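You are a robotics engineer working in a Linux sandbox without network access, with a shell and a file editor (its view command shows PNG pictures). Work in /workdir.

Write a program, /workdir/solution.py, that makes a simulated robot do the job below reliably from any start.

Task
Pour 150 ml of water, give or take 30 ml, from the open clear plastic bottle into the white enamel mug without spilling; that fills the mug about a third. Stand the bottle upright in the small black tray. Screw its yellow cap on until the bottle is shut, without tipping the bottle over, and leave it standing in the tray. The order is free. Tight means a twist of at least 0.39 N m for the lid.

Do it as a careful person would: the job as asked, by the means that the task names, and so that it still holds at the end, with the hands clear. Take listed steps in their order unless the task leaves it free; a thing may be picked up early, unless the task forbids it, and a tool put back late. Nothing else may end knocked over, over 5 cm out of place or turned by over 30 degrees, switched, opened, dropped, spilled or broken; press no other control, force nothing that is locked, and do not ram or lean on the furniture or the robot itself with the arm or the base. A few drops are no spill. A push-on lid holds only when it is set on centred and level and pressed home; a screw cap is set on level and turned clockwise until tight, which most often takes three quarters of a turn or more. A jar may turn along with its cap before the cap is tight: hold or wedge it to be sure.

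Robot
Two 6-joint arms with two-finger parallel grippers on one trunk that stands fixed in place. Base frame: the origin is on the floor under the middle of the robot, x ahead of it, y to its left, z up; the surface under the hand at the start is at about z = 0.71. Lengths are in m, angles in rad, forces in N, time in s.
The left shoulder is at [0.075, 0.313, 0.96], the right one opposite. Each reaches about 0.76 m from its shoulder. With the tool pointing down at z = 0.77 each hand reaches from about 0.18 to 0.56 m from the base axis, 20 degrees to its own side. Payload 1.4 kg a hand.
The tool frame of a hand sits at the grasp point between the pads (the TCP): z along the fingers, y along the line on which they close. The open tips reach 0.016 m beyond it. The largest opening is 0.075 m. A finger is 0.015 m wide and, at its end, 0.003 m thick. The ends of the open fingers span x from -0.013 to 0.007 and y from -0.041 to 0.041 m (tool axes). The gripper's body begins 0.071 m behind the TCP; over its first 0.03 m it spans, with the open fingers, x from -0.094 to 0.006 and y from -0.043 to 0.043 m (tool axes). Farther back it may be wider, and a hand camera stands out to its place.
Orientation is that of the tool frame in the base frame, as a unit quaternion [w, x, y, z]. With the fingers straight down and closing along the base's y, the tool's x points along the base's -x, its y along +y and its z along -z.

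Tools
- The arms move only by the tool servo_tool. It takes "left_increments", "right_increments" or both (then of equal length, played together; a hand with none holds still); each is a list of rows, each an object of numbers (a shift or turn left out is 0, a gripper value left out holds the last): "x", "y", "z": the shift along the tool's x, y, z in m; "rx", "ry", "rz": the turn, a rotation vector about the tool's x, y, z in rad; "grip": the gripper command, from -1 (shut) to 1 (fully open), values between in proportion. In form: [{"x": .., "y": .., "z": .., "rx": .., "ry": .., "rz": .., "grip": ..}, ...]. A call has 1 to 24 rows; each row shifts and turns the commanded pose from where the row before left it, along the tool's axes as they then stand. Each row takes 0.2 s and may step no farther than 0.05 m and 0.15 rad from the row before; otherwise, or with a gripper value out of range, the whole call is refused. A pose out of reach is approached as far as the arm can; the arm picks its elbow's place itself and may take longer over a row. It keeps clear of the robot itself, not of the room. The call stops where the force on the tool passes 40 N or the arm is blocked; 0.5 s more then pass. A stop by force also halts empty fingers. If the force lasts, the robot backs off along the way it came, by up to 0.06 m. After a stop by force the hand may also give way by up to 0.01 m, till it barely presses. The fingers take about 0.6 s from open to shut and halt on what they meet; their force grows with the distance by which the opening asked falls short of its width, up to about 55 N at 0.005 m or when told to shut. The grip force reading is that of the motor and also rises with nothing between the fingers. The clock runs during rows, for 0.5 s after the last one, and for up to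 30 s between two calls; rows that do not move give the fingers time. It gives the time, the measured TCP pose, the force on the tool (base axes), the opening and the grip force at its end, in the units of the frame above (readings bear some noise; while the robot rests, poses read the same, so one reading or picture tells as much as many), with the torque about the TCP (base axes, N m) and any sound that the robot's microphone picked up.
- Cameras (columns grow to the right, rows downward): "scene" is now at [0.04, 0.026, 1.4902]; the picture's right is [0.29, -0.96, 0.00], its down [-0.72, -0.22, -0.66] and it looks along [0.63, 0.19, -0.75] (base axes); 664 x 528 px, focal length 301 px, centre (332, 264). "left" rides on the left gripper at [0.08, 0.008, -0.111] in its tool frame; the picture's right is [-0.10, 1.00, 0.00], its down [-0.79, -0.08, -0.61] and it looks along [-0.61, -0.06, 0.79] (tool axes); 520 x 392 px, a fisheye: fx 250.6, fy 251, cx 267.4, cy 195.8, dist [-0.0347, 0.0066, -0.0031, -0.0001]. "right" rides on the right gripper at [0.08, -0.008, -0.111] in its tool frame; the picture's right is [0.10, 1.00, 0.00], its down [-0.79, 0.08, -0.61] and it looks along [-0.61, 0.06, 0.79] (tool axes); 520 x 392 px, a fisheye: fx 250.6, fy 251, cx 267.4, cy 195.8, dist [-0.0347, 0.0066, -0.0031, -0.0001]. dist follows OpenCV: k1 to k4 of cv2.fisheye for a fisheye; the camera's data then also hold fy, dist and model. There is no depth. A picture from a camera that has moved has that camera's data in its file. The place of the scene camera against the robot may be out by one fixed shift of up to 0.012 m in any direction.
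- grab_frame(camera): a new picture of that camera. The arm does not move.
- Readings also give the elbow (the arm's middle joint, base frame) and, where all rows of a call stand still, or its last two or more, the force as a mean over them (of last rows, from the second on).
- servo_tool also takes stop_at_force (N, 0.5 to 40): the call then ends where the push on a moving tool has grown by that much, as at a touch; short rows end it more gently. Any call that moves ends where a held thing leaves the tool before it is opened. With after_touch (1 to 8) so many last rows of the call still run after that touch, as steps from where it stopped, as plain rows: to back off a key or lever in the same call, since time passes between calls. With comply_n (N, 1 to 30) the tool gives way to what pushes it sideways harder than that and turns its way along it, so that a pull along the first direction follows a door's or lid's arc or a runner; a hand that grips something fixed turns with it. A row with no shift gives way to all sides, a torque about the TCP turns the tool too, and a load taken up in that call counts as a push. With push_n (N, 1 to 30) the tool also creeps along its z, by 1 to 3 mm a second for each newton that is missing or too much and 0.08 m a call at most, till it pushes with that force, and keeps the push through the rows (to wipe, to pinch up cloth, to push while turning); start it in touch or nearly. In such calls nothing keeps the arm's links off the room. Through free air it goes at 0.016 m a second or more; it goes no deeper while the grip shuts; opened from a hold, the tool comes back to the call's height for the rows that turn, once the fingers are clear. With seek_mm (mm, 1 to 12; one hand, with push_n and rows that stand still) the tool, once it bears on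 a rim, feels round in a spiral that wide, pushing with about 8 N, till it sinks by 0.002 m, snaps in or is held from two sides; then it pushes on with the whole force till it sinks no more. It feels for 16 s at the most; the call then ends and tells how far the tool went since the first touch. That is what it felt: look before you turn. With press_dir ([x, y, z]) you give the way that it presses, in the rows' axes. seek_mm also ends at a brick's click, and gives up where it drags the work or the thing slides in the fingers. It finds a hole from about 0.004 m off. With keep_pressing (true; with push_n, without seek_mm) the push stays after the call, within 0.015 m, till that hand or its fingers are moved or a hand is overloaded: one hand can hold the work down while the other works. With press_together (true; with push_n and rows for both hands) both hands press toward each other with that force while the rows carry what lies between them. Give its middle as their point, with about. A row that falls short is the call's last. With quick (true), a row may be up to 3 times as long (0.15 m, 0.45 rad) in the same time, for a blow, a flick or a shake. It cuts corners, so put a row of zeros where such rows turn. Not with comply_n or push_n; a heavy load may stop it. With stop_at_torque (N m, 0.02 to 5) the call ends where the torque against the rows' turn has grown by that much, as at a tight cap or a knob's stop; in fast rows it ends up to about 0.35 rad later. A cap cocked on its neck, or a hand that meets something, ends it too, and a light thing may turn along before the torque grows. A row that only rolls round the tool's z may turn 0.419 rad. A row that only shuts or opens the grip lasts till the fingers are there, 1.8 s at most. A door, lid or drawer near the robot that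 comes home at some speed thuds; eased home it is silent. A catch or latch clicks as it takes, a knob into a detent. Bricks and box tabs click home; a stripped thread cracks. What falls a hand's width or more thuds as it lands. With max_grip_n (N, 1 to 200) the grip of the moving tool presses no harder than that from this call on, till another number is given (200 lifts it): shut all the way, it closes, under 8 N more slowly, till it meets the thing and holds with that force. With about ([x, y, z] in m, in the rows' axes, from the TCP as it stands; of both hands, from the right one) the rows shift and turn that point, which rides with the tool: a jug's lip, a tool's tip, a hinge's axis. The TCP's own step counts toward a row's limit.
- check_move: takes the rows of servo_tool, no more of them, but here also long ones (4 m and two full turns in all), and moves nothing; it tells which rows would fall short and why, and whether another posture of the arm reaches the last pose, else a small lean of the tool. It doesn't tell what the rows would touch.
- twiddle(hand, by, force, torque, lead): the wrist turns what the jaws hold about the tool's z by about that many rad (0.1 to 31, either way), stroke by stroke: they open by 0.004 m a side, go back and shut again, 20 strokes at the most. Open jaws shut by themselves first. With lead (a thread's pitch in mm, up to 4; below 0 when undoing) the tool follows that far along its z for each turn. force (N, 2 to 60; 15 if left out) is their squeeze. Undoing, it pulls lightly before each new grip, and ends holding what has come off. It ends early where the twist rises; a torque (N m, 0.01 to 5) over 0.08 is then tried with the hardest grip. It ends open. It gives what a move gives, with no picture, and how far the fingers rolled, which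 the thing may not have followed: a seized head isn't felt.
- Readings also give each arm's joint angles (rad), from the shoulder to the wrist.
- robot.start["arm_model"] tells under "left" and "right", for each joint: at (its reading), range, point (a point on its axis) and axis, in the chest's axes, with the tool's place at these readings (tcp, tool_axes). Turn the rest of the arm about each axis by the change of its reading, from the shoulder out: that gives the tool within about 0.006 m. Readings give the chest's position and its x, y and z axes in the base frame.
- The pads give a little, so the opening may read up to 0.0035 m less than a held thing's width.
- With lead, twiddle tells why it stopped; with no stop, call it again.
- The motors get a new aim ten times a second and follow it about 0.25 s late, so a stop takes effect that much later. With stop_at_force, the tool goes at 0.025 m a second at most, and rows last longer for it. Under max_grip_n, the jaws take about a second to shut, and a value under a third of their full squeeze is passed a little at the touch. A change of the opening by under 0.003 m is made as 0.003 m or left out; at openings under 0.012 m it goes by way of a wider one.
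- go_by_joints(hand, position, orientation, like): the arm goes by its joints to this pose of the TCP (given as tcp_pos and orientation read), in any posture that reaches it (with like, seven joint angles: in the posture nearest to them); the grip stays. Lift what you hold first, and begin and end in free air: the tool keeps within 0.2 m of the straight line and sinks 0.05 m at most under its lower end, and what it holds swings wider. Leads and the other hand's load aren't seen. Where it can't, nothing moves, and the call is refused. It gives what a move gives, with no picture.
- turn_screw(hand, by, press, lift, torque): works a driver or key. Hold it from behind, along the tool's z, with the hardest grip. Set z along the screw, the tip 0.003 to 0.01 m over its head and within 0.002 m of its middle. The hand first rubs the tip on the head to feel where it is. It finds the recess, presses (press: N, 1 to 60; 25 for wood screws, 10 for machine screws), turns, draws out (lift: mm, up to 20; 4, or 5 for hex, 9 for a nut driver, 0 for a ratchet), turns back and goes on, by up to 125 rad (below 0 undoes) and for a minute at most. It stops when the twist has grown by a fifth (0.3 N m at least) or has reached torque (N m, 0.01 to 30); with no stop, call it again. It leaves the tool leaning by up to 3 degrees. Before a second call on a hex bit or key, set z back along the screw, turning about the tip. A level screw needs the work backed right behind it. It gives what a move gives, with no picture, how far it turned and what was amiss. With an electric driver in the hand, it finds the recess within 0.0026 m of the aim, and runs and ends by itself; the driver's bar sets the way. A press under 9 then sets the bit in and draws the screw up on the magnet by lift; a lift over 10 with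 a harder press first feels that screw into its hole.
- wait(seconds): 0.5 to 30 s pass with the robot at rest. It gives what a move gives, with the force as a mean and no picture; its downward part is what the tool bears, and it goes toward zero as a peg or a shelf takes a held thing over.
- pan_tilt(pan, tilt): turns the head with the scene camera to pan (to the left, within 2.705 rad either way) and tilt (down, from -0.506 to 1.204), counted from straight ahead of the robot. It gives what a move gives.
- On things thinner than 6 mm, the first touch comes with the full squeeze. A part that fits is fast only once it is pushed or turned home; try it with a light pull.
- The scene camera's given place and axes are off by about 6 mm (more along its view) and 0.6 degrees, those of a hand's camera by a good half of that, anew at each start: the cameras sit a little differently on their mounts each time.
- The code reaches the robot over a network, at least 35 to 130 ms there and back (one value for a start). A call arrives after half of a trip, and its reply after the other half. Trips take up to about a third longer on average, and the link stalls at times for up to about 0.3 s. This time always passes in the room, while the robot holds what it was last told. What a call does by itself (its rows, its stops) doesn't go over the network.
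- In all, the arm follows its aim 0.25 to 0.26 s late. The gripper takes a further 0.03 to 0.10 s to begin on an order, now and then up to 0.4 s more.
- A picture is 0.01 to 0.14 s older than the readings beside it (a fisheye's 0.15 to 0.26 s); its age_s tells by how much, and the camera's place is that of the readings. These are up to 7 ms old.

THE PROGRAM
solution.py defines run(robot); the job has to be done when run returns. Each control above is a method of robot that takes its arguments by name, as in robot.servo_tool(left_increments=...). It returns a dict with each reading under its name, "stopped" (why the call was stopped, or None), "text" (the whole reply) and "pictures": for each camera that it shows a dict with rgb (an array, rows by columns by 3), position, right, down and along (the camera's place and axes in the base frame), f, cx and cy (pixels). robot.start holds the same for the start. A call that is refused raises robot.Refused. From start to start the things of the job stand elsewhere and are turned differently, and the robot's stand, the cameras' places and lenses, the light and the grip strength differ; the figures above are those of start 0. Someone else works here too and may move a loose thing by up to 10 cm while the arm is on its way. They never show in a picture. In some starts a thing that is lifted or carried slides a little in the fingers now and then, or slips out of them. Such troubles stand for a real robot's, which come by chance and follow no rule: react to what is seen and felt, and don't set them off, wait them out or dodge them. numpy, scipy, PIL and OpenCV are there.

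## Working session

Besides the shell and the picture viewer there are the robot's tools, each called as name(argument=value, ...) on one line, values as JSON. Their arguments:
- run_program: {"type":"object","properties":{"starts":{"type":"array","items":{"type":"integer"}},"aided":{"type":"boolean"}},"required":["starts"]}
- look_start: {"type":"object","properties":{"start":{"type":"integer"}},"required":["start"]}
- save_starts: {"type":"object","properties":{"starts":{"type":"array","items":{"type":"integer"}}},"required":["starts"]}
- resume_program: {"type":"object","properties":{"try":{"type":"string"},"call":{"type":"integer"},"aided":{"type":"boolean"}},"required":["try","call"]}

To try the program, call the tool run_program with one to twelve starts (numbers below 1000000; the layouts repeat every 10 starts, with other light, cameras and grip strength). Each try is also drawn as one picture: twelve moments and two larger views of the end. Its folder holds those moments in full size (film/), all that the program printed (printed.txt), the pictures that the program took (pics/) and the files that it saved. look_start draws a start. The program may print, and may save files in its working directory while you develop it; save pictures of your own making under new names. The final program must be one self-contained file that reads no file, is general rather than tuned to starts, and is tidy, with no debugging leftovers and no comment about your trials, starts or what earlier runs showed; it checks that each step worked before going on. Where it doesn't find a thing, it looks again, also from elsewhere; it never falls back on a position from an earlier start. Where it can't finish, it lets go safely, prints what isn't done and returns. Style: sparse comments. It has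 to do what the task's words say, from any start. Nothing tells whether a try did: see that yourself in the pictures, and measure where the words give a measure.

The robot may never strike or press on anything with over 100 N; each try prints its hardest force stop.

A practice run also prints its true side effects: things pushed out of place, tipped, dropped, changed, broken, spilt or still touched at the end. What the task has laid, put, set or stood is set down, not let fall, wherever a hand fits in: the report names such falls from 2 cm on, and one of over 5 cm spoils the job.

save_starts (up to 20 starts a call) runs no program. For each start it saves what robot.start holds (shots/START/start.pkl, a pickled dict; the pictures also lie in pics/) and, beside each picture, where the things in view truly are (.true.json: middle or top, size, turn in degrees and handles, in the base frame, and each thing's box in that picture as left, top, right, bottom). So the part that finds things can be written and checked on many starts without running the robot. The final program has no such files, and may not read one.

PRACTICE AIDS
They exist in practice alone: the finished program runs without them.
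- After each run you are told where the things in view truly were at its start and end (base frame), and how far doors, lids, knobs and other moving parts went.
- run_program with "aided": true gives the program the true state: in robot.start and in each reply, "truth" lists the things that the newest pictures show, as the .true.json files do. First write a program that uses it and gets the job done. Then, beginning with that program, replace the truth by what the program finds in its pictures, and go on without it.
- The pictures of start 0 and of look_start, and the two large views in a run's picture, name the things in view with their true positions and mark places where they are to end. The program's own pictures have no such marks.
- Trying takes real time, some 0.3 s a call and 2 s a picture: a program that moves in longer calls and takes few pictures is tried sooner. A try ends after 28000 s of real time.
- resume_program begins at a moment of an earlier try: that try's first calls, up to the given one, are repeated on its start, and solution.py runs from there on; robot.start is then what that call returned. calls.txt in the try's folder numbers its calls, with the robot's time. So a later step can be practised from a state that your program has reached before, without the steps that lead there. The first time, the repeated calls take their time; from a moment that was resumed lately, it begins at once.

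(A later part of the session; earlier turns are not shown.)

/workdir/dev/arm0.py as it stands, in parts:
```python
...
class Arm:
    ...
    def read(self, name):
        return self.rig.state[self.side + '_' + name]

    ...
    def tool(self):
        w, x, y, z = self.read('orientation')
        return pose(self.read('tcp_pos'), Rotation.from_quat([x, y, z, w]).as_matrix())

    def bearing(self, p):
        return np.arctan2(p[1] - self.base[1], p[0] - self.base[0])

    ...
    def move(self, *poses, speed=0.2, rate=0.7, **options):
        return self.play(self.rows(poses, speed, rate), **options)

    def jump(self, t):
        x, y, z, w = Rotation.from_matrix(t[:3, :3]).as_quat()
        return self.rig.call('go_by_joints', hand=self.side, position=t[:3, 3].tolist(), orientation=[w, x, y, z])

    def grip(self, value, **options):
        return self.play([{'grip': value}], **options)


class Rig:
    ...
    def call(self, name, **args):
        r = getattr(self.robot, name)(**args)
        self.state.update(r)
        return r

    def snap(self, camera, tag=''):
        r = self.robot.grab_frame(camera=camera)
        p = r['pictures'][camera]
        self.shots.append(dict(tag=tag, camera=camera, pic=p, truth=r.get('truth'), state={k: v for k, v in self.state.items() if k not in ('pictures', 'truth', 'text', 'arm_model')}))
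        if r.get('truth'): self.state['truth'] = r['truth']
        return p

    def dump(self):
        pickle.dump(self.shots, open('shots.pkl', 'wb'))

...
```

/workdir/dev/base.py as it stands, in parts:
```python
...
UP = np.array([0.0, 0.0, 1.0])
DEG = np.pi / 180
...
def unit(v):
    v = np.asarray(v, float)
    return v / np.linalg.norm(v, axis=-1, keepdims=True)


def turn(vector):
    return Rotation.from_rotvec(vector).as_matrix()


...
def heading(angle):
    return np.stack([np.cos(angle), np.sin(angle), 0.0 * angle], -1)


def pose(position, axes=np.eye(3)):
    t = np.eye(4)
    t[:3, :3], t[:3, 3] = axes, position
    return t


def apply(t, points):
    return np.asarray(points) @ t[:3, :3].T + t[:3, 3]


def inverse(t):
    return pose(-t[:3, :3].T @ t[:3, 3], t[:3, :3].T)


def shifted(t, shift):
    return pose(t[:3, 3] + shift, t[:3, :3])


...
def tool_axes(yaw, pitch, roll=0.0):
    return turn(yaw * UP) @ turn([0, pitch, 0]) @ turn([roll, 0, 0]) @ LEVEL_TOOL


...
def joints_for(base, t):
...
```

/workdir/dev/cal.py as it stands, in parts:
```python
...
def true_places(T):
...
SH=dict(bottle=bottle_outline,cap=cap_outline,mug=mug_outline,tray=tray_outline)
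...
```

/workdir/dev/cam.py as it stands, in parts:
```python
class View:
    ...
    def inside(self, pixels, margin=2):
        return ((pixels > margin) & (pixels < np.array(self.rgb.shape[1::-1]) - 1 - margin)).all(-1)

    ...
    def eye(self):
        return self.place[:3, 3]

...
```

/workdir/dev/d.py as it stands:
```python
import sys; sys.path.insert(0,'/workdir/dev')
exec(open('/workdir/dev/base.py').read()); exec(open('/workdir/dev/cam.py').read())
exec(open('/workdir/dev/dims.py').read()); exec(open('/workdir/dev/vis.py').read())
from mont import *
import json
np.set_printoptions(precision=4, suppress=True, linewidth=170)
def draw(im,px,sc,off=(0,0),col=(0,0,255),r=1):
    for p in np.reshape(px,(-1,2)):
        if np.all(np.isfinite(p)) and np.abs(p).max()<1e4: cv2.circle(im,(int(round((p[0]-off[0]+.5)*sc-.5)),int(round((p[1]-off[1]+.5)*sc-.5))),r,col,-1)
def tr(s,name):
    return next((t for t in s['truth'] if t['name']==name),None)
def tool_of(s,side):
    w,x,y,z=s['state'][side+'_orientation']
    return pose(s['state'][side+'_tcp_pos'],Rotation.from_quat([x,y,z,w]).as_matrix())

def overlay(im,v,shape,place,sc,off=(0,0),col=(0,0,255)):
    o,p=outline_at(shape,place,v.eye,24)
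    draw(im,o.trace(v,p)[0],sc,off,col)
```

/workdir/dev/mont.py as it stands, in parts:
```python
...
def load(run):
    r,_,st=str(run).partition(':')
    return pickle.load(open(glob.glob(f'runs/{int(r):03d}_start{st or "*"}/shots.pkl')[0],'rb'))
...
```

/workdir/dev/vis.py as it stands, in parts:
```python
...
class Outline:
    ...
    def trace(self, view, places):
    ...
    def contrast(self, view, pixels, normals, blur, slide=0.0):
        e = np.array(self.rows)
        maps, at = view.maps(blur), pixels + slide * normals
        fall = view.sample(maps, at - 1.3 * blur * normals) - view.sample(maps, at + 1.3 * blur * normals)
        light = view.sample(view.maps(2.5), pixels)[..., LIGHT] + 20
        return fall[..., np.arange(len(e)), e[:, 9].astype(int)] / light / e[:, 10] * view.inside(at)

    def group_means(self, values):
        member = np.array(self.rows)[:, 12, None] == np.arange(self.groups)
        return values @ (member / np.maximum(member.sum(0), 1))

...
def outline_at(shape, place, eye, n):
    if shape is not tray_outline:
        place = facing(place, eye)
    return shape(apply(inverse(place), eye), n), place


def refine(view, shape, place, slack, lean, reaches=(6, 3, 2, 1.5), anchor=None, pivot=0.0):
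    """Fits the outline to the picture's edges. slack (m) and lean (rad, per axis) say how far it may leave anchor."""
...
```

View /workdir/dev/m0.png

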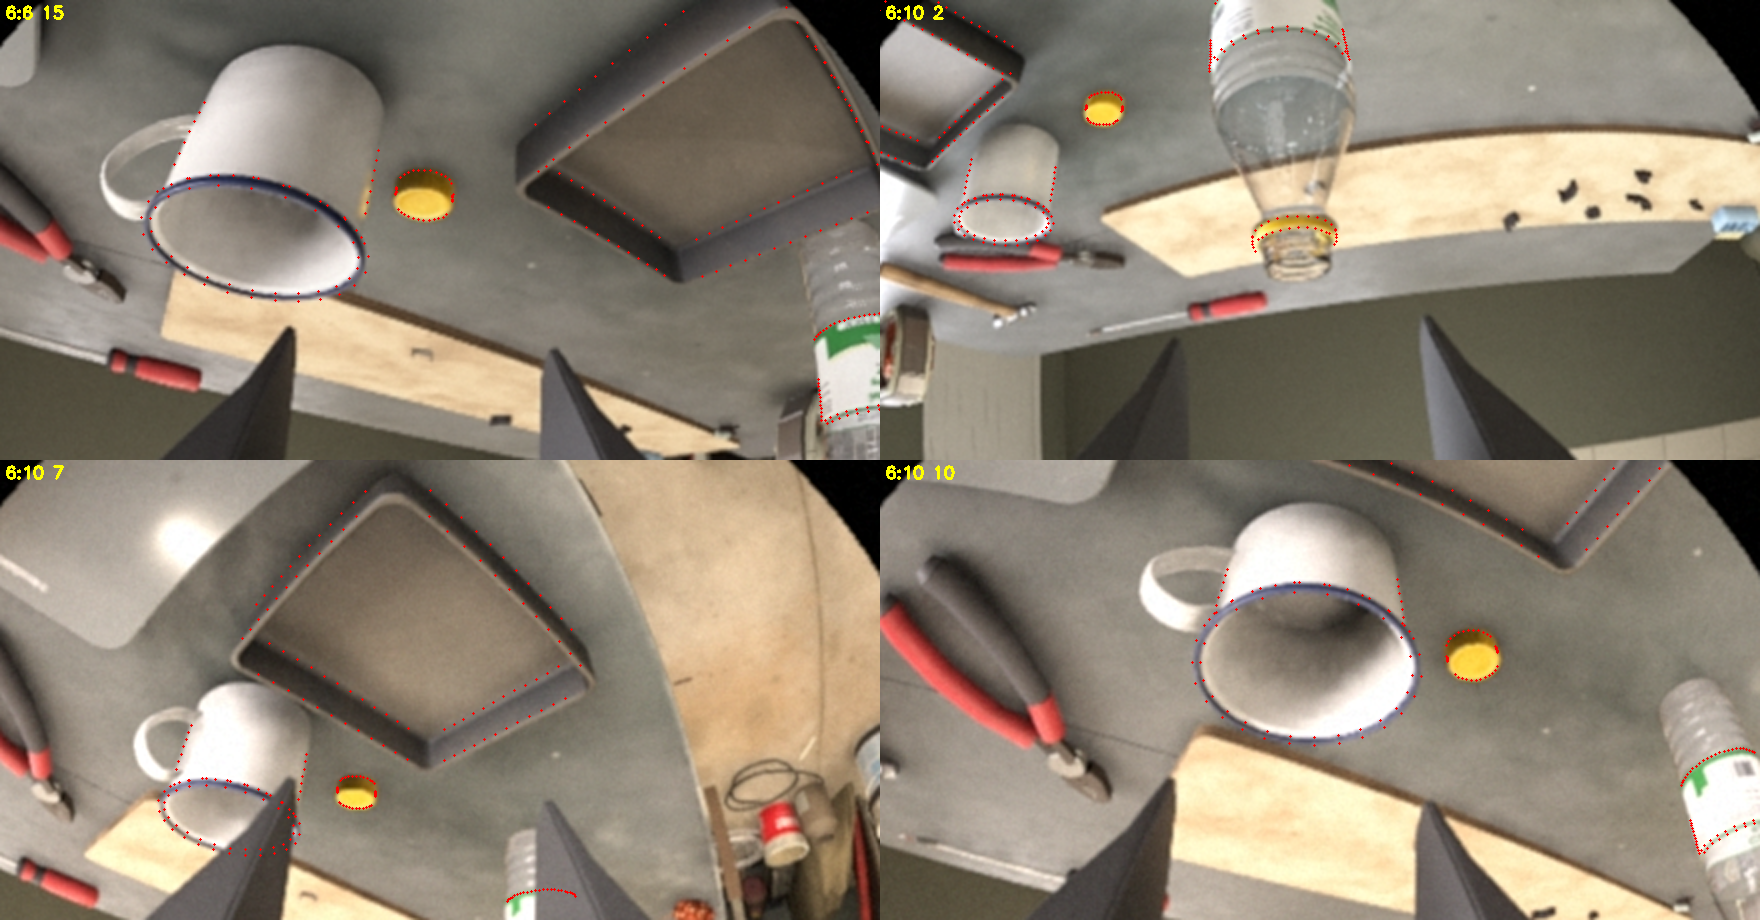

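```bash
cd /workdir; cat > dev/dims.py <<'EOF'

TABLE = 0.71
BOTTLE_RADIUS, BOTTLE_HEIGHT, LABEL_FOOT, LABEL_LINE = 0.0327, 0.213, 0.0618, 0.1108
RING_RADIUS, RING_HEIGHT, RING_HALF = 0.0153, 0.1987, (0.0006, 0.0022)
MUG_RIM, RIM_HALF, MUG_WALL, MUG_HEIGHT = 0.043, 0.0016, 0.0406, 0.08
CAP_RADIUS, CAP_TOP, CAP_HEIGHT = 0.0151, 0.0145, 0.012
TRAY_HALF, TRAY_HEIGHT, TRAY_WALL, TRAY_FLOOR = (0.075, 0.065), 0.03, 0.0035, 0.0035
EOF
cat >> dev/vis.py <<'EOF'


def locate(view, shape, guess, spread, lean, pivot=0.0, tries=4000):
    """Looks for the thing within spread (m) and lean (rad) of guess; gives its place and how well each part is seen."""
    random = np.random.default_rng(0)
    outline, start = outline_at(shape, guess, view.eye, 12)
    middle, spread, lean = apply(guess, pivot * UP), np.ones(3) * spread, np.ones(3) * lean
    pixel = np.linalg.norm(middle - view.eye) / view.focal[0]
    x = np.c_[random.uniform(-1, 1, (tries, 3)) * spread, random.normal(size=(tries, 3)) * lean * 0.7]
    for blur in (2.5, 2.5, 1.8, 1.2, 1.2):
        turns = turn(x[:, 3:])
        places = np.tile(np.eye(4), (len(x), 1, 1))
        places[:, :3, :3], places[:, :3, 3] = turns @ start[:3, :3], middle + x[:, :3] + turns @ (start[:3, 3] - middle)
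        means = outline.group_means(np.tanh(outline.contrast(view, *outline.trace(view, places), blur)))
        scores = np.sqrt(np.maximum(means, 0)).mean(-1) - 0.01 * (x ** 2 / np.r_[spread, lean] ** 2).sum(-1)
        order = np.argsort(-scores)[:25]
        steps = random.normal(size=(1000, 6)) * np.r_[np.minimum(spread / 3, blur * pixel), lean * blur / 8]
        steps[:, :3] += np.outer(random.normal(size=1000), unit(middle - view.eye)) * min(spread.min() / 3, 3 * blur * pixel)
        x = np.r_[x[order], np.repeat(x[order], 40, 0) + steps]
    return refine(view, shape, places[order[0]], spread, lean, (3, 2, 1.5), guess, pivot)
EOF
cat > dev/t2.py <<'EOF'
exec(open('dev/cal.py').read().split("if __name__")[0])
C=pickle.load(open('dev/cal2.pkl','rb')); cache={}
rng=np.random.default_rng(1)
for run,i,pl in C:
    if run not in cache: cache[run]=load(run)
    s=cache[run][i]; v=View(s['pic']); E=v.place@inverse(pl)
    P=true_places(json.load(open(f"shots/{run.partition(':')[2] or 0}/pics/000_scene.true.json"))['things'])
    line=f'{run:5s}{i:3d} '
    for k,piv in (('bottle',.13),('mug',.07),('cap',.006)):
        true=E@P[k]; o,st=outline_at(SH[k],true,v.eye,24)
        dist=np.linalg.norm(apply(true,piv*UP)-v.eye)
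        if v.inside(o.trace(v,st)[0]).mean()<.5 or dist>.36: line+='|'+' '*62; continue
        t0=time.time()
        p,sup=locate(v,SH[k],shifted(P[k],rng.uniform(-.015,.015,3)*[1,1,0]),(.04,.04,.02),(.05,.05,.001),piv)
        e=(apply(p,piv*UP)-apply(true,piv*UP))*1000; u=unit(apply(true,piv*UP)-v.eye)
        line+=f'|{k[:3]} d{dist:.2f} along{e@u:5.1f} lat{np.linalg.norm(e-(e@u)*u):4.1f} tilt{np.arccos(p[:3,2]@true[:3,2])/DEG:4.1f} '+f"{' '.join(f'{a:.1f}' for a in sup):12s} t{time.time()-t0:.2f}  "
    print(line)
EOF
python3 dev/t2.py
```

```text
3      1 |                                                              |                                                              |                                                              
3      3 |bot d0.34 along -4.3 lat25.3 tilt 3.6 0.2 0.1 0.0  t0.38  |mug d0.32 along 12.8 lat65.4 tilt 2.6 0.1 0.1 0.0  t0.26  |cap d0.35 along  9.8 lat23.7 tilt 3.0 0.0 0.0 0.0  t0.18  
3      5 |bot d0.27 along -2.8 lat47.8 tilt 3.6 0.0 0.1 0.0  t0.31  |mug d0.26 along -4.9 lat 3.8 tilt 3.7 0.1 0.1 0.0  t0.29  |cap d0.27 along  0.5 lat25.4 tilt 3.3 0.0 0.0 0.0  t0.14  
3      7 |bot d0.22 along-31.6 lat 9.0 tilt 4.1 0.0 0.1 0.2  t0.30  |                                                              |cap d0.23 along  0.0 lat16.4 tilt 3.3 0.0 0.0 0.0  t0.14  
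6:6    1 |bot d0.26 along  9.7 lat 5.7 tilt 2.0 0.0 0.1 0.0  t0.25  |                                                              |                                                              
6:6    2 |bot d0.22 along  3.4 lat 9.4 tilt 2.3 0.1 0.0 0.0  t0.38  |                                                              |                                                              
6:6    3 |bot d0.21 along-10.8 lat60.7 tilt 3.8 0.0 0.0 0.5  t0.28  |                                                              |                                                              
6:6    4 |bot d0.20 along  7.7 lat 8.8 tilt 1.2 0.1 0.0 0.0  t0.29  |                                                              |                                                              
6:6    5 |bot d0.20 along -4.1 lat14.7 tilt 1.5 0.0 0.0 0.0  t0.25  |                                                              |                                                              
6:6    6 |bot d0.24 along -2.4 lat17.3 tilt 1.6 0.0 0.0 0.0  t0.24  |                                                              |                                                              
6:6    7 |bot d0.28 along  6.2 lat 2.7 tilt 1.4 0.1 0.0 0.0  t0.27  |                                                              |                                                              
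6:6    8 |bot d0.29 along -1.2 lat49.2 tilt 2.4 0.0 0.0 0.0  t0.31  |mug d0.31 along -5.7 lat 4.5 tilt 0.2 0.2 0.2 0.0  t0.27  |                                                              
6:6   10 |                                                              |mug d0.26 along  7.1 lat85.4 tilt 3.5 0.1 0.1 0.2  t0.31  |cap d0.35 along -7.6 lat21.6 tilt 2.8 0.0 0.0 0.0  t0.13  
6:6   11 |                                                              |mug d0.20 along  7.8 lat17.7 tilt 4.6 0.1 0.1 0.0  t0.27  |cap d0.29 along -8.9 lat22.4 tilt 2.7 0.0 0.0 0.0  t0.10  
6:6   12 |                                                              |mug d0.21 along-37.9 lat69.1 tilt 2.0 0.1 0.1 0.0  t0.28  |cap d0.29 along  0.1 lat10.0 tilt 2.9 0.0 0.0 0.1  t0.14  
6:6   13 |                                                              |mug d0.19 along-53.1 lat86.4 tilt 3.3 0.1 0.0 0.1  t0.33  |cap d0.29 along 11.3 lat26.3 tilt 2.8 0.5 0.0 0.0  t0.11  
6:6   14 |                                                              |mug d0.19 along 14.2 lat72.7 tilt 1.8 0.1 0.1 0.0  t0.22  |cap d0.28 along 13.1 lat 2.0 tilt 2.6 0.0 0.0 0.4  t0.11  
6:6   15 |bot d0.31 along  5.7 lat24.5 tilt 3.1 0.1 0.1 0.0  t0.27  |mug d0.20 along -0.8 lat49.0 tilt 2.6 0.1 0.1 0.0  t0.22  |cap d0.27 along -4.9 lat11.8 tilt 2.9 0.1 0.0 0.0  t0.12  
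6:10   1 |bot d0.27 along  2.5 lat 9.9 tilt 1.4 0.1 0.0 0.0  t0.28  |                                                              |                                                              
6:10   2 |bot d0.23 along-14.9 lat14.6 tilt 1.3 0.0 0.0 0.0  t0.21  |                                                              |                                                              
6:10   3 |bot d0.23 along-21.8 lat54.8 tilt 0.7 0.0 0.0 0.1  t0.30  |                                                              |                                                              
6:10   4 |bot d0.21 along-18.8 lat15.2 tilt 0.8 0.0 0.0 0.1  t0.25  |                                                              |                                                              
6:10   5 |bot d0.21 along -2.6 lat21.5 tilt 0.6 0.1 0.0 0.0  t0.28  |                                                              |                                                              
6:10   6 |                                                              |mug d0.35 along-19.5 lat55.0 tilt 1.7 0.0 0.1 0.0  t0.23  |                                                              
6:10   7 |                                                              |mug d0.31 along  0.6 lat83.4 tilt 5.7 0.0 0.2 0.0  t0.35  |                                                              
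6:10   8 |                                                              |mug d0.30 along-24.1 lat52.2 tilt 3.0 0.1 0.1 0.0  t0.30  |                                                              
6:10   9 |                                                              |mug d0.26 along-15.7 lat39.3 tilt 2.1 0.0 0.1 0.1  t0.25  |cap d0.35 along  0.5 lat11.6 tilt 2.0 0.0 0.0 0.0  t0.18  
6:10  10 |bot d0.34 along  8.3 lat 8.4 tilt 2.2 0.0 0.0 0.0  t0.23  |mug d0.20 along -9.3 lat13.8 tilt 2.0 0.0 0.1 0.5  t0.22  |cap d0.30 along  5.5 lat 9.5 tilt 2.2 0.0 0.4 0.0  t0.26  
6:10  11 |bot d0.35 along-43.8 lat14.4 tilt 2.2 0.3 0.0 0.0  t0.28  |mug d0.22 along 36.1 lat41.0 tilt 3.1 0.1 0.1 0.1  t0.37  |cap d0.30 along  5.8 lat 7.6 tilt 2.3 0.1 0.0 0.0  t0.13  
6:10  12 |                                                              |mug d0.19 along -0.2 lat64.7 tilt 2.2 0.0 0.0 0.0  t0.24  |cap d0.30 along -7.6 lat17.5 tilt 2.1 0.0 0.0 0.0  t0.12  
```

```bash
cd /workdir; sed -i 's/(3, 2, 1.5), guess, pivot)/(3, 2, 1.5), start, pivot)/' dev/vis.py; python3 dev/t2.py
```

```text
3      1 |                                                              |                                                              |                                                              
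3      3 |bot d0.34 along -1.0 lat 0.1 tilt 1.2 0.8 0.5 0.4  t0.22  |mug d0.32 along -3.4 lat 1.3 tilt 0.6 0.7 0.7 0.3  t0.21  |cap d0.35 along  1.5 lat 0.6 tilt 2.3 0.8 0.8 0.8  t0.09  
3      5 |bot d0.27 along -1.1 lat 0.1 tilt 1.1 0.6 0.8 1.0  t0.22  |mug d0.26 along-25.8 lat48.5 tilt 6.0 0.5 0.4 0.0  t0.25  |cap d0.27 along  0.4 lat 0.1 tilt 2.1 0.7 0.7 0.8  t0.08  
3      7 |bot d0.22 along -0.4 lat 0.1 tilt 0.3 0.7 0.6 1.0  t0.22  |                                                              |cap d0.23 along -1.2 lat 0.1 tilt 1.8 0.7 0.8 0.8  t0.09  
6:6    1 |bot d0.26 along -3.5 lat 0.4 tilt 1.0 0.9 0.2 0.7  t0.21  |                                                              |                                                              
6:6    2 |bot d0.22 along -1.6 lat 0.1 tilt 0.5 0.7 0.2 0.6  t0.28  |                                                              |                                                              
6:6    3 |bot d0.21 along  0.5 lat 0.9 tilt 1.5 0.8 0.1 0.9  t0.23  |                                                              |                                                              
6:6    4 |bot d0.20 along -0.3 lat 0.5 tilt 0.8 0.8 0.2 0.9  t0.21  |                                                              |                                                              
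6:6    5 |bot d0.20 along -0.3 lat 1.0 tilt 2.2 0.8 0.1 0.5  t0.23  |                                                              |                                                              
6:6    6 |bot d0.24 along -2.1 lat 0.2 tilt 0.3 1.0 0.1 0.8  t0.20  |                                                              |                                                              
6:6    7 |bot d0.28 along -4.4 lat 0.2 tilt 0.4 0.9 0.0 0.5  t0.24  |                                                              |                                                              
6:6    8 |bot d0.29 along  2.1 lat 1.9 tilt 2.6 0.0 0.3 0.4  t0.21  |mug d0.31 along  1.2 lat 0.7 tilt 0.8 0.9 0.9 0.8  t0.20  |                                                              
6:6   10 |                                                              |mug d0.26 along -0.5 lat 0.7 tilt 0.7 0.8 1.0 0.6  t0.20  |cap d0.35 along 81.0 lat 5.5 tilt 3.8 0.9 0.8 0.9  t0.14  
6:6   11 |                                                              |mug d0.20 along -0.8 lat 0.7 tilt 0.4 0.7 1.0 0.7  t0.20  |cap d0.29 along 75.4 lat 6.1 tilt 5.0 0.5 0.4 1.0  t0.18  
6:6   12 |                                                              |mug d0.21 along -0.6 lat 0.7 tilt 0.3 0.8 1.0 0.9  t0.20  |cap d0.29 along 45.6 lat 3.1 tilt 4.1 1.0 0.1 1.0  t0.11  
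6:6   13 |                                                              |mug d0.19 along -1.2 lat 0.7 tilt 0.2 0.8 1.0 0.4  t0.20  |cap d0.29 along  7.5 lat 1.0 tilt 2.8 0.5 0.0 0.1  t0.10  
6:6   14 |                                                              |mug d0.19 along -0.8 lat 0.7 tilt 0.3 0.7 1.0 0.7  t0.21  |cap d0.28 along -3.8 lat 0.3 tilt 2.3 0.5 0.3 0.6  t0.09  
6:6   15 |bot d0.31 along  0.7 lat 0.1 tilt 0.8 0.9 0.4 0.8  t0.22  |mug d0.20 along  0.9 lat 0.9 tilt 0.5 0.9 1.0 0.6  t0.20  |cap d0.27 along  1.7 lat 0.2 tilt 2.3 0.9 0.6 0.8  t0.09  
6:10   1 |bot d0.27 along -4.2 lat 1.0 tilt 1.6 0.6 0.1 0.5  t0.23  |                                                              |                                                              
6:10   2 |bot d0.23 along -2.1 lat 0.3 tilt 1.0 0.5 0.0 0.5  t0.24  |                                                              |                                                              
6:10   3 |bot d0.23 along -2.1 lat 1.1 tilt 0.9 0.6 0.0 0.7  t0.21  |                                                              |                                                              
6:10   4 |bot d0.21 along -1.6 lat 1.2 tilt 1.1 0.7 0.0 0.7  t0.23  |                                                              |                                                              
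6:10   5 |bot d0.21 along -1.0 lat 0.6 tilt 0.9 0.7 0.1 0.5  t0.23  |                                                              |                                                              
6:10   6 |                                                              |mug d0.35 along -3.8 lat 1.8 tilt 0.5 0.5 0.4 0.8  t0.23  |                                                              
6:10   7 |                                                              |mug d0.31 along -0.5 lat 0.6 tilt 0.2 0.6 0.6 0.8  t0.24  |                                                              
6:10   8 |                                                              |mug d0.30 along  7.2 lat 0.2 tilt 1.6 0.8 0.6 0.7  t0.24  |                                                              
6:10   9 |                                                              |mug d0.26 along -0.7 lat 0.8 tilt 0.3 0.7 1.0 0.7  t0.22  |cap d0.35 along  0.9 lat 0.3 tilt 2.1 1.0 0.6 1.0  t0.09  
6:10  10 |bot d0.34 along  0.3 lat 0.1 tilt 0.5 1.0 0.4 1.0  t0.26  |mug d0.20 along -0.7 lat 0.8 tilt 0.3 0.7 1.0 0.8  t0.20  |cap d0.30 along  1.9 lat 0.2 tilt 1.4 1.0 0.6 1.0  t0.09  
6:10  11 |bot d0.35 along -0.9 lat 0.2 tilt 0.7 1.0 0.4 0.9  t0.25  |mug d0.22 along -1.1 lat 0.7 tilt 0.1 0.7 1.0 0.8  t0.19  |cap d0.30 along -0.4 lat 0.2 tilt 1.7 0.9 0.5 1.0  t0.09  
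6:10  12 |                                                              |mug d0.19 along -1.3 lat 0.6 tilt 0.1 0.9 1.0 0.7  t0.22  |cap d0.30 along -0.4 lat 0.1 tilt 1.0 0.6 0.4 1.0  t0.09  
```

```bash
cd /workdir; cat > dev/ex.py <<'EOF'

def say(rig, arm, tag=''):
    print(f"{tag:10s} t={rig.state['time_s']:.1f} {arm.side[0]} p", arm.tool[:3, 3], 'F', np.array(arm.read('ft_force')), 'T', np.array(arm.read('wrist_torque')), 'w', arm.read('gripper_width'), arm.read('gripper_force'), rig.state.get('stopped'), rig.state.get('sound', ''))

def look(rig, arm, tag):
    rig.call('wait', seconds=0.5)
    return View(rig.snap(arm.side, tag))

def upright(place, yaw):
    z = place[:3, 2]
    y = unit(np.cross(z, heading(yaw)))
    return pose(place[:3, 3], np.array([np.cross(y, z), y, z]).T)

def tl(rig, *names):
    for n in names:
        t = rig.true(n)
        print('    ', n, None if t is None else {k: v for k, v in t.items() if k not in ('name', 'box', 'size')})

def CAPGRASP(p):
    ax = tool_axes(0, p * DEG)
    return pose(np.array([0, 0, 0.0025]) - ax @ [0.007, 0, 0.016], ax)
BOTGRASP = pose([0.004, 0, 0.108], tool_axes(0, 12 * DEG))
EOF
cat > dev/e5.py <<'EOF'

def run(robot):
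    rig = Rig(robot)
    L, R = rig.left, rig.right
    at = lambda n: np.array(rig.true(n)['centre']) * [1, 1, 0] + TABLE * UP
    b, c, tray = at('water bottle'), at('lid'), at('small tray')
    try:
        R.jump(pose([0.33, -0.40, 1.02], tool_axes(0, 50 * DEG)))
        L.jump(pose([0.33, 0.40, 1.02], tool_axes(0, 50 * DEG)))
        rig.call('pan_tilt', pan=0.05, tilt=0.9)
        rig.snap('scene', 'all')
        az = R.bearing(b)
        B = pose(b)
        for back, up, spread in ((0.15, 0.05, 0.04), (0.07, 0.01, 0.015), (0.045, 0.0, 0.008)):
            G = upright(B, az) @ BOTGRASP
            if back == 0.15: R.move(shifted(G, -back * heading(az) + 0.15 * UP))
            R.move(shifted(G, -back * heading(az) + up * UP))
            B, sup = locate(look(rig, R, 'bottle'), bottle_outline, B, spread, 0.05 if back > .1 else 0.02, 0.13)
            print('bottle', B[:3, 3], B[:3, 2], sup)
        G = upright(B, az) @ BOTGRASP
        R.move(G, speed=0.06); R.move(G)
        look(rig, R, 'at')
        R.grip(-1, max_grip_n=30); say(rig, R, 'gripped')
        look(rig, R, 'held'); rig.snap('scene', 'held'); tl(rig, 'water bottle')
        inhand = inverse(R.tool) @ upright(B, az)
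        R.move(shifted(R.tool, 0.08 * UP), speed=0.1)
        v = look(rig, R, 'lifted'); say(rig, R, 'lifted'); tl(rig, 'water bottle')
        az2 = R.bearing(tray) + 0.3
        lean = turn((az2 - az) * UP)
        Bt = pose(tray + B[:3, 3] - b + TRAY_FLOOR * UP, lean @ upright(B, az)[:3, :3])
        R.move(shifted(Bt, 0.08 * UP) @ inverse(inhand), speed=0.1)
        look(rig, R, 'over'); tl(rig, 'water bottle'); say(rig, R, 'over')
        R.move(shifted(Bt, 0.02 * UP) @ inverse(inhand), speed=0.05); say(rig, R, 'near')
        for k in range(8):
            R.move(shifted(R.tool, -0.004 * UP), speed=0.02); rig.snap('scene', 'down'); say(rig, R, 'down'); tl(rig, 'water bottle')
            if rig.true('water bottle')['foot_top_z'][0] < 0.7155: break
        look(rig, R, 'stood')
        az = L.bearing(c) + 0.0
        C = pose(c)
        for back, spread in ((0.12, 0.03), (0.05, 0.012), (0.025, 0.006)):
            G = upright(pose(C[:3, 3]), az) @ CAPGRASP(50)
            T = G @ pose([0, 0, -back])
            if back == 0.12: L.move(shifted(T, 0.1 * UP))
            L.move(T)
            if back == 0.05: L.grip(0.4)
            C, sup = locate(look(rig, L, 'cap'), cap_outline, pose(C[:3, 3]), spread, 0.02, 0.006)
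            print('cap', C[:3, 3], C[:3, 2], sup)
        G = upright(pose(C[:3, 3]), az) @ CAPGRASP(50)
        L.move(G, speed=0.04); say(rig, L, 'at'); L.move(G); say(rig, L, 'at'); print(G[:3, 3])
        C, sup = locate(look(rig, L, 'at'), cap_outline, pose(C[:3, 3]), .005, 0.02, 0.006)
        print('cap', C[:3, 3], C[:3, 2], sup)
        L.grip(-1, max_grip_n=30); say(rig, L, 'gripped')
        look(rig, L, 'held'); tl(rig, 'lid')
        L.move(shifted(L.tool, 0.08 * UP), speed=0.1)
        look(rig, L, 'lifted'); tl(rig, 'lid'); say(rig, L, 'lifted')
        az = L.bearing(tray) + 0.25
        T = pose(tray + 0.25 * UP, turn(az * UP)) @ CAPGRASP(50)
        print(joints_for(L.base, T))
        L.move(shifted(T, -0.12 * heading(az)), shifted(T, -0.04 * heading(az)))
        look(rig, L, 'above'); tl(rig, 'lid', 'water bottle')
        L.move(T)
        look(rig, L, 'above'); tl(rig, 'lid', 'water bottle')
        rig.snap('scene', 'above'); rig.snap('right', 'above')
    finally:
        rig.dump()
EOF
cat > dev/mk.sh <<'EOF'
cd /workdir; cat dev/base.py dev/dims.py dev/cam.py dev/vis.py dev/arm0.py dev/ex.py dev/$1.py > solution.py
EOF
sh dev/mk.sh e5; python3 -c "import ast;ast.parse(open('solution.py').read())"
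```

```text
(no output)
```

run_program(starts=[0], aided=true)

```text
start 0: the program ran to its end; ended at 61 s after 74 calls; force stops 0; side effects: water bottle is still touched; water bottle/cap is still touched; picture: runs/007_start0/film.png
truly, at the start (base frame, m): water bottle middle [0.539, 0.193, 0.816], turned -158.0 degrees; enamel mug middle [0.624, -0.088, 0.75], turned -89.0 degrees; small tray middle [0.489, -0.07, 0.725], turned 99.0 degrees; scrap scale tare button middle [0.429, -0.32, 0.729], slid to -0.0 (shut 0.0, open 0.002); scrap scale middle [0.515, -0.265, 0.719], turned -90.0 degrees; finished copper bundle middle [0.5, -0.46, 0.737], turned -105.0 degrees; copper bin middle [0.52, -0.455, 0.752], turned -90.0 degrees; finished copper bundle middle [0.585, -0.45, 0.737], turned -80.0 degrees; copper wire ball middle [0.421, 0.487, 0.728], turned -62.0 degrees; plain winding frame middle [0.5, 0.581, 0.791], turned -53.0 degrees; plastic bin middle [0.52, -0.625, 0.752], turned -90.0 degrees; nearly stripped stator middle [0.533, 0.606, 0.791], turned -53.0 degrees; pliers handle middle [0.769, -0.212, 0.721], turned to 0.0 degrees (shut 0.0, open 32.0); copper wire middle [0.557, 0.544, 0.771]; terminal winding frame middle [0.566, 0.631, 0.792], turned -53.0 degrees; lid middle [0.62, 0.03, 0.716], turned -90.0 degrees
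truly, at the end (base frame, m): water bottle middle [0.491, -0.062, 0.823], turned -158.0 degrees; enamel mug middle [0.624, -0.088, 0.75], turned -89.0 degrees; small tray middle [0.489, -0.07, 0.725], turned 99.0 degrees; lid middle [0.484, -0.072, 0.97], turned -91.0 degrees; scrap scale middle [0.515, -0.265, 0.719], turned -90.0 degrees; pliers handle middle [0.769, -0.212, 0.721], turned to 0.0 degrees (shut 0.0, open 32.0); combination pliers middle [0.815, -0.222, 0.72], turned -138.0 degrees; spring clip middle [0.813, 0.158, 0.726], turned -60.0 degrees; copper bin middle [0.52, -0.455, 0.752], turned -90.0 degrees; finished copper bundle middle [0.585, -0.45, 0.737], turned -80.0 degrees
truly, parts that move: scrap scale tare button slides from 0 (shut) to 2 (open) mm: -0 at the start, -0 to -0 on the way, -0 at the end; pliers handle turns from 0 (shut) to 32 (open) degrees: 0 at the start, 0 to 0 on the way, 0 at the end
4886 -0.0569  0.8498] F [-1.9 -0.7 -0.1] T [ 0.06  0.08 -0.06] w 0.0595 26.1 None 
     water bottle {'centre': [0.487, -0.063, 0.839], 'yaw': -158.0, 'tilt': 6, 'foot_top_z': [0.728, 0.949]}
down       t=32.2 r p [ 0.4888 -0.0564  0.8453] F [-5.2 -1.4  2.4] T [-0.04  0.16 -0.03] w 0.0595 26.1 None 
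     water bottle {'centre': [0.487, -0.063, 0.834], 'yaw': -158.0, 'tilt': 6, 'foot_top_z': [0.724, 0.945]}
down       t=33.2 r p [ 0.4895 -0.0565  0.8414] F [-2.3 -1.  -0.5] T [-0.01  0.09 -0.06] w 0.0597 26.5 None 
     water bottle {'centre': [0.488, -0.062, 0.83], 'yaw': -158.0, 'tilt': 6, 'foot_top_z': [0.72, 0.941]}
down       t=34.0 r p [ 0.4899 -0.0559  0.8376] F [-3.3 -0.9 -0.7] T [ 0.03  0.11 -0.06] w 0.0597 25.7 None 
     water bottle {'centre': [0.488, -0.062, 0.827], 'yaw': -158.0, 'tilt': 6, 'foot_top_z': [0.716, 0.937]}
down       t=35.1 r p [ 0.4913 -0.0557  0.8339] F [-3.1 -0.6 -1.7] T [ 0.03  0.06 -0.04] w 0.0597 26.1 None 
     water bottle {'centre': [0.49, -0.062, 0.823], 'yaw': -158.0, 'tilt': 6, 'foot_top_z': [0.712, 0.934]}
cap [0.6233 0.0261 0.7076] [0.0087 0.0038 1.    ] [0.9605 0.9699 1.    ]
cap [0.6245 0.0278 0.7083] [0.011  0.0059 0.9999] [0.8841 0.942  1.    ]
cap [0.6255 0.0299 0.7086] [0.007  0.0044 1.    ] [0.7626 0.9453 0.9815]
at         t=48.0 l p [0.6209 0.0299 0.7278] F [-11.    3.7   3.1] T [-0.03 -0.06  0.01] w 0.053 0.0 None 
at         t=48.9 l p [0.6223 0.0334 0.728 ] F [-0.2 -0.8 -0.3] T [ 0.01 -0.14  0.02] w 0.053 0.1 None 
[0.6211 0.0321 0.7279]
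cap [0.6264 0.0304 0.7087] [0.006  0.0058 1.    ] [0.6061 0.8931 0.9346]
gripped    t=51.8 l p [0.622  0.0336 0.7272] F [-7.1  3.6  2.5] T [0.   0.04 0.01] w 0.0306 26.7 None 
     lid {'centre': [0.62, 0.031, 0.717], 'yaw': -90.0, 'tilt': 0, 'foot_top_z': [0.71, 0.723]}
     lid {'centre': [0.615, 0.034, 0.777], 'yaw': -90.0, 'tilt': 2, 'foot_top_z': [0.77, 0.784]}
lifted     t=55.3 l p [0.6166 0.036  0.7889] F [-0.2 -0.3 -2.2] T [-0.06 -0.07 -0.03] w 0.0306 26.4 None 
(array([-0.751 ,  0.7256,  0.9462,  0.7925,  0.1844, -0.2242]), np.float64(0.03182094060350632))
     lid {'centre': [0.446, -0.054, 0.98], 'yaw': -91.0, 'tilt': 3, 'foot_top_z': [0.973, 0.988]}
     water bottle {'centre': [0.491, -0.062, 0.823], 'yaw': -158.0, 'tilt': 6, 'foot_top_z': [0.713, 0.934]}
     lid {'centre': [0.484, -0.072, 0.97], 'yaw': -91.0, 'tilt': 1, 'foot_top_z': [0.963, 0.976]}
     water bottle {'centre': [0.491, -0.062, 0.823], 'yaw': -158.0, 'tilt': 6, 'foot_top_z': [0.713, 0.934]}
```

```bash
cd /workdir; head -20 runs/007_start0/printed.txt; python3 dev/mont.py 7 | tr '\n' ';'; python3 dev/mont.py 7 "[1,2,3,4,5,7,-9,-7,-6,-5,-4,-3]" 4 0.9
```

```text
bottle [0.5348 0.2065 0.7253] [-0.0033 -0.0456  0.999 ] [0.6855 0.8047 1.    ]
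bottle [0.5335 0.2081 0.7236] [-0.0086 -0.054   0.9985] [0.6507 0.6894 0.9443]
bottle [0.5331 0.2062 0.7227] [-0.0063 -0.0511  0.9987] [0.2933 0.538  0.7266]
gripped    t=18.8 r p [0.5365 0.2032 0.8298] F [-7.6 -7.6  4.4] T [-0.17  0.07 -0.01] w 0.0597 26.7 None 
     water bottle {'centre': [0.538, 0.193, 0.817], 'yaw': -157.0, 'tilt': 0, 'foot_top_z': [0.71, 0.923]}
lifted     t=22.4 r p [0.5259 0.1907 0.8408] F [ 4.7  4.2 -7.1] T [ 0.07 -0.1  -0.03] w 0.0595 25.9 None 
     water bottle {'centre': [0.525, 0.18, 0.826], 'yaw': -157.0, 'tilt': 5, 'foot_top_z': [0.716, 0.936]}
     water bottle {'centre': [0.481, -0.063, 0.889], 'yaw': -159.0, 'tilt': 7, 'foot_top_z': [0.779, 1.0]}
over       t=26.8 r p [ 0.4834 -0.0568  0.9011] F [ 3.   2.  -6.5] T [-0.07  0.01 -0.09] w 0.0597 25.7 None 
near       t=28.4 r p [ 0.488  -0.0573  0.8611] F [-4.5 -1.3  1.5] T [-0.03  0.15 -0.06] w 0.0597 26.1 None 
down       t=29.4 r p [ 0.4881 -0.0561  0.857 ] F [-3.  -1.2 -1. ] T [-0.02  0.12 -0.04] w 0.0597 26.2 None 
     water bottle {'centre': [0.487, -0.063, 0.846], 'yaw': -158.0, 'tilt': 6, 'foot_top_z': [0.736, 0.957]}
down       t=30.4 r p [ 0.4881 -0.0567  0.854 ] F [-2.  -0.8  0.1] T [-0.03  0.13 -0.01] w 0.0597 26.1 None 
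     water bottle {'centre': [0.487, -0.063, 0.843], 'yaw': -158.0, 'tilt': 6, 'foot_top_z': [0.732, 0.954]}
down       t=31.4 r p [ 0.4886 -0.0569  0.8498] F [-1.9 -0.7 -0.1] T [ 0.06  0.08 -0.06] w 0.0595 26.1 None 
     water bottle {'centre': [0.487, -0.063, 0.839], 'yaw': -158.0, 'tilt': 6, 'foot_top_z': [0.728, 0.949]}
down       t=32.2 r p [ 0.4888 -0.0564  0.8453] F [-5.2 -1.4  2.4] T [-0.04  0.16 -0.03] w 0.0595 26.1 None 
     water bottle {'centre': [0.487, -0.063, 0.834], 'yaw': -158.0, 'tilt': 6, 'foot_top_z': [0.724, 0.945]}
down       t=33.2 r p [ 0.4895 -0.0565  0.8414] F [-2.3 -1.  -0.5] T [-0.01  0.09 -0.06] w 0.0597 26.5 None 
     water bottle {'centre': [0.488, -0.062, 0.83], 'yaw': -158.0, 'tilt': 6, 'foot_top_z': [0.72, 0.941]}
0 scene all;1 right bottle;2 right bottle;3 right bottle;4 right at;5 right held;6 scene held;7 right lifted;8 right over;9 scene down;10 scene down;11 scene down;12 scene down;13 scene down;14 scene down;15 scene down;16 right stood;17 left cap;18 left cap;19 left cap;20 left at;21 left held;22 left lifted;23 left above;24 left above;25 scene above;26 right above;
```

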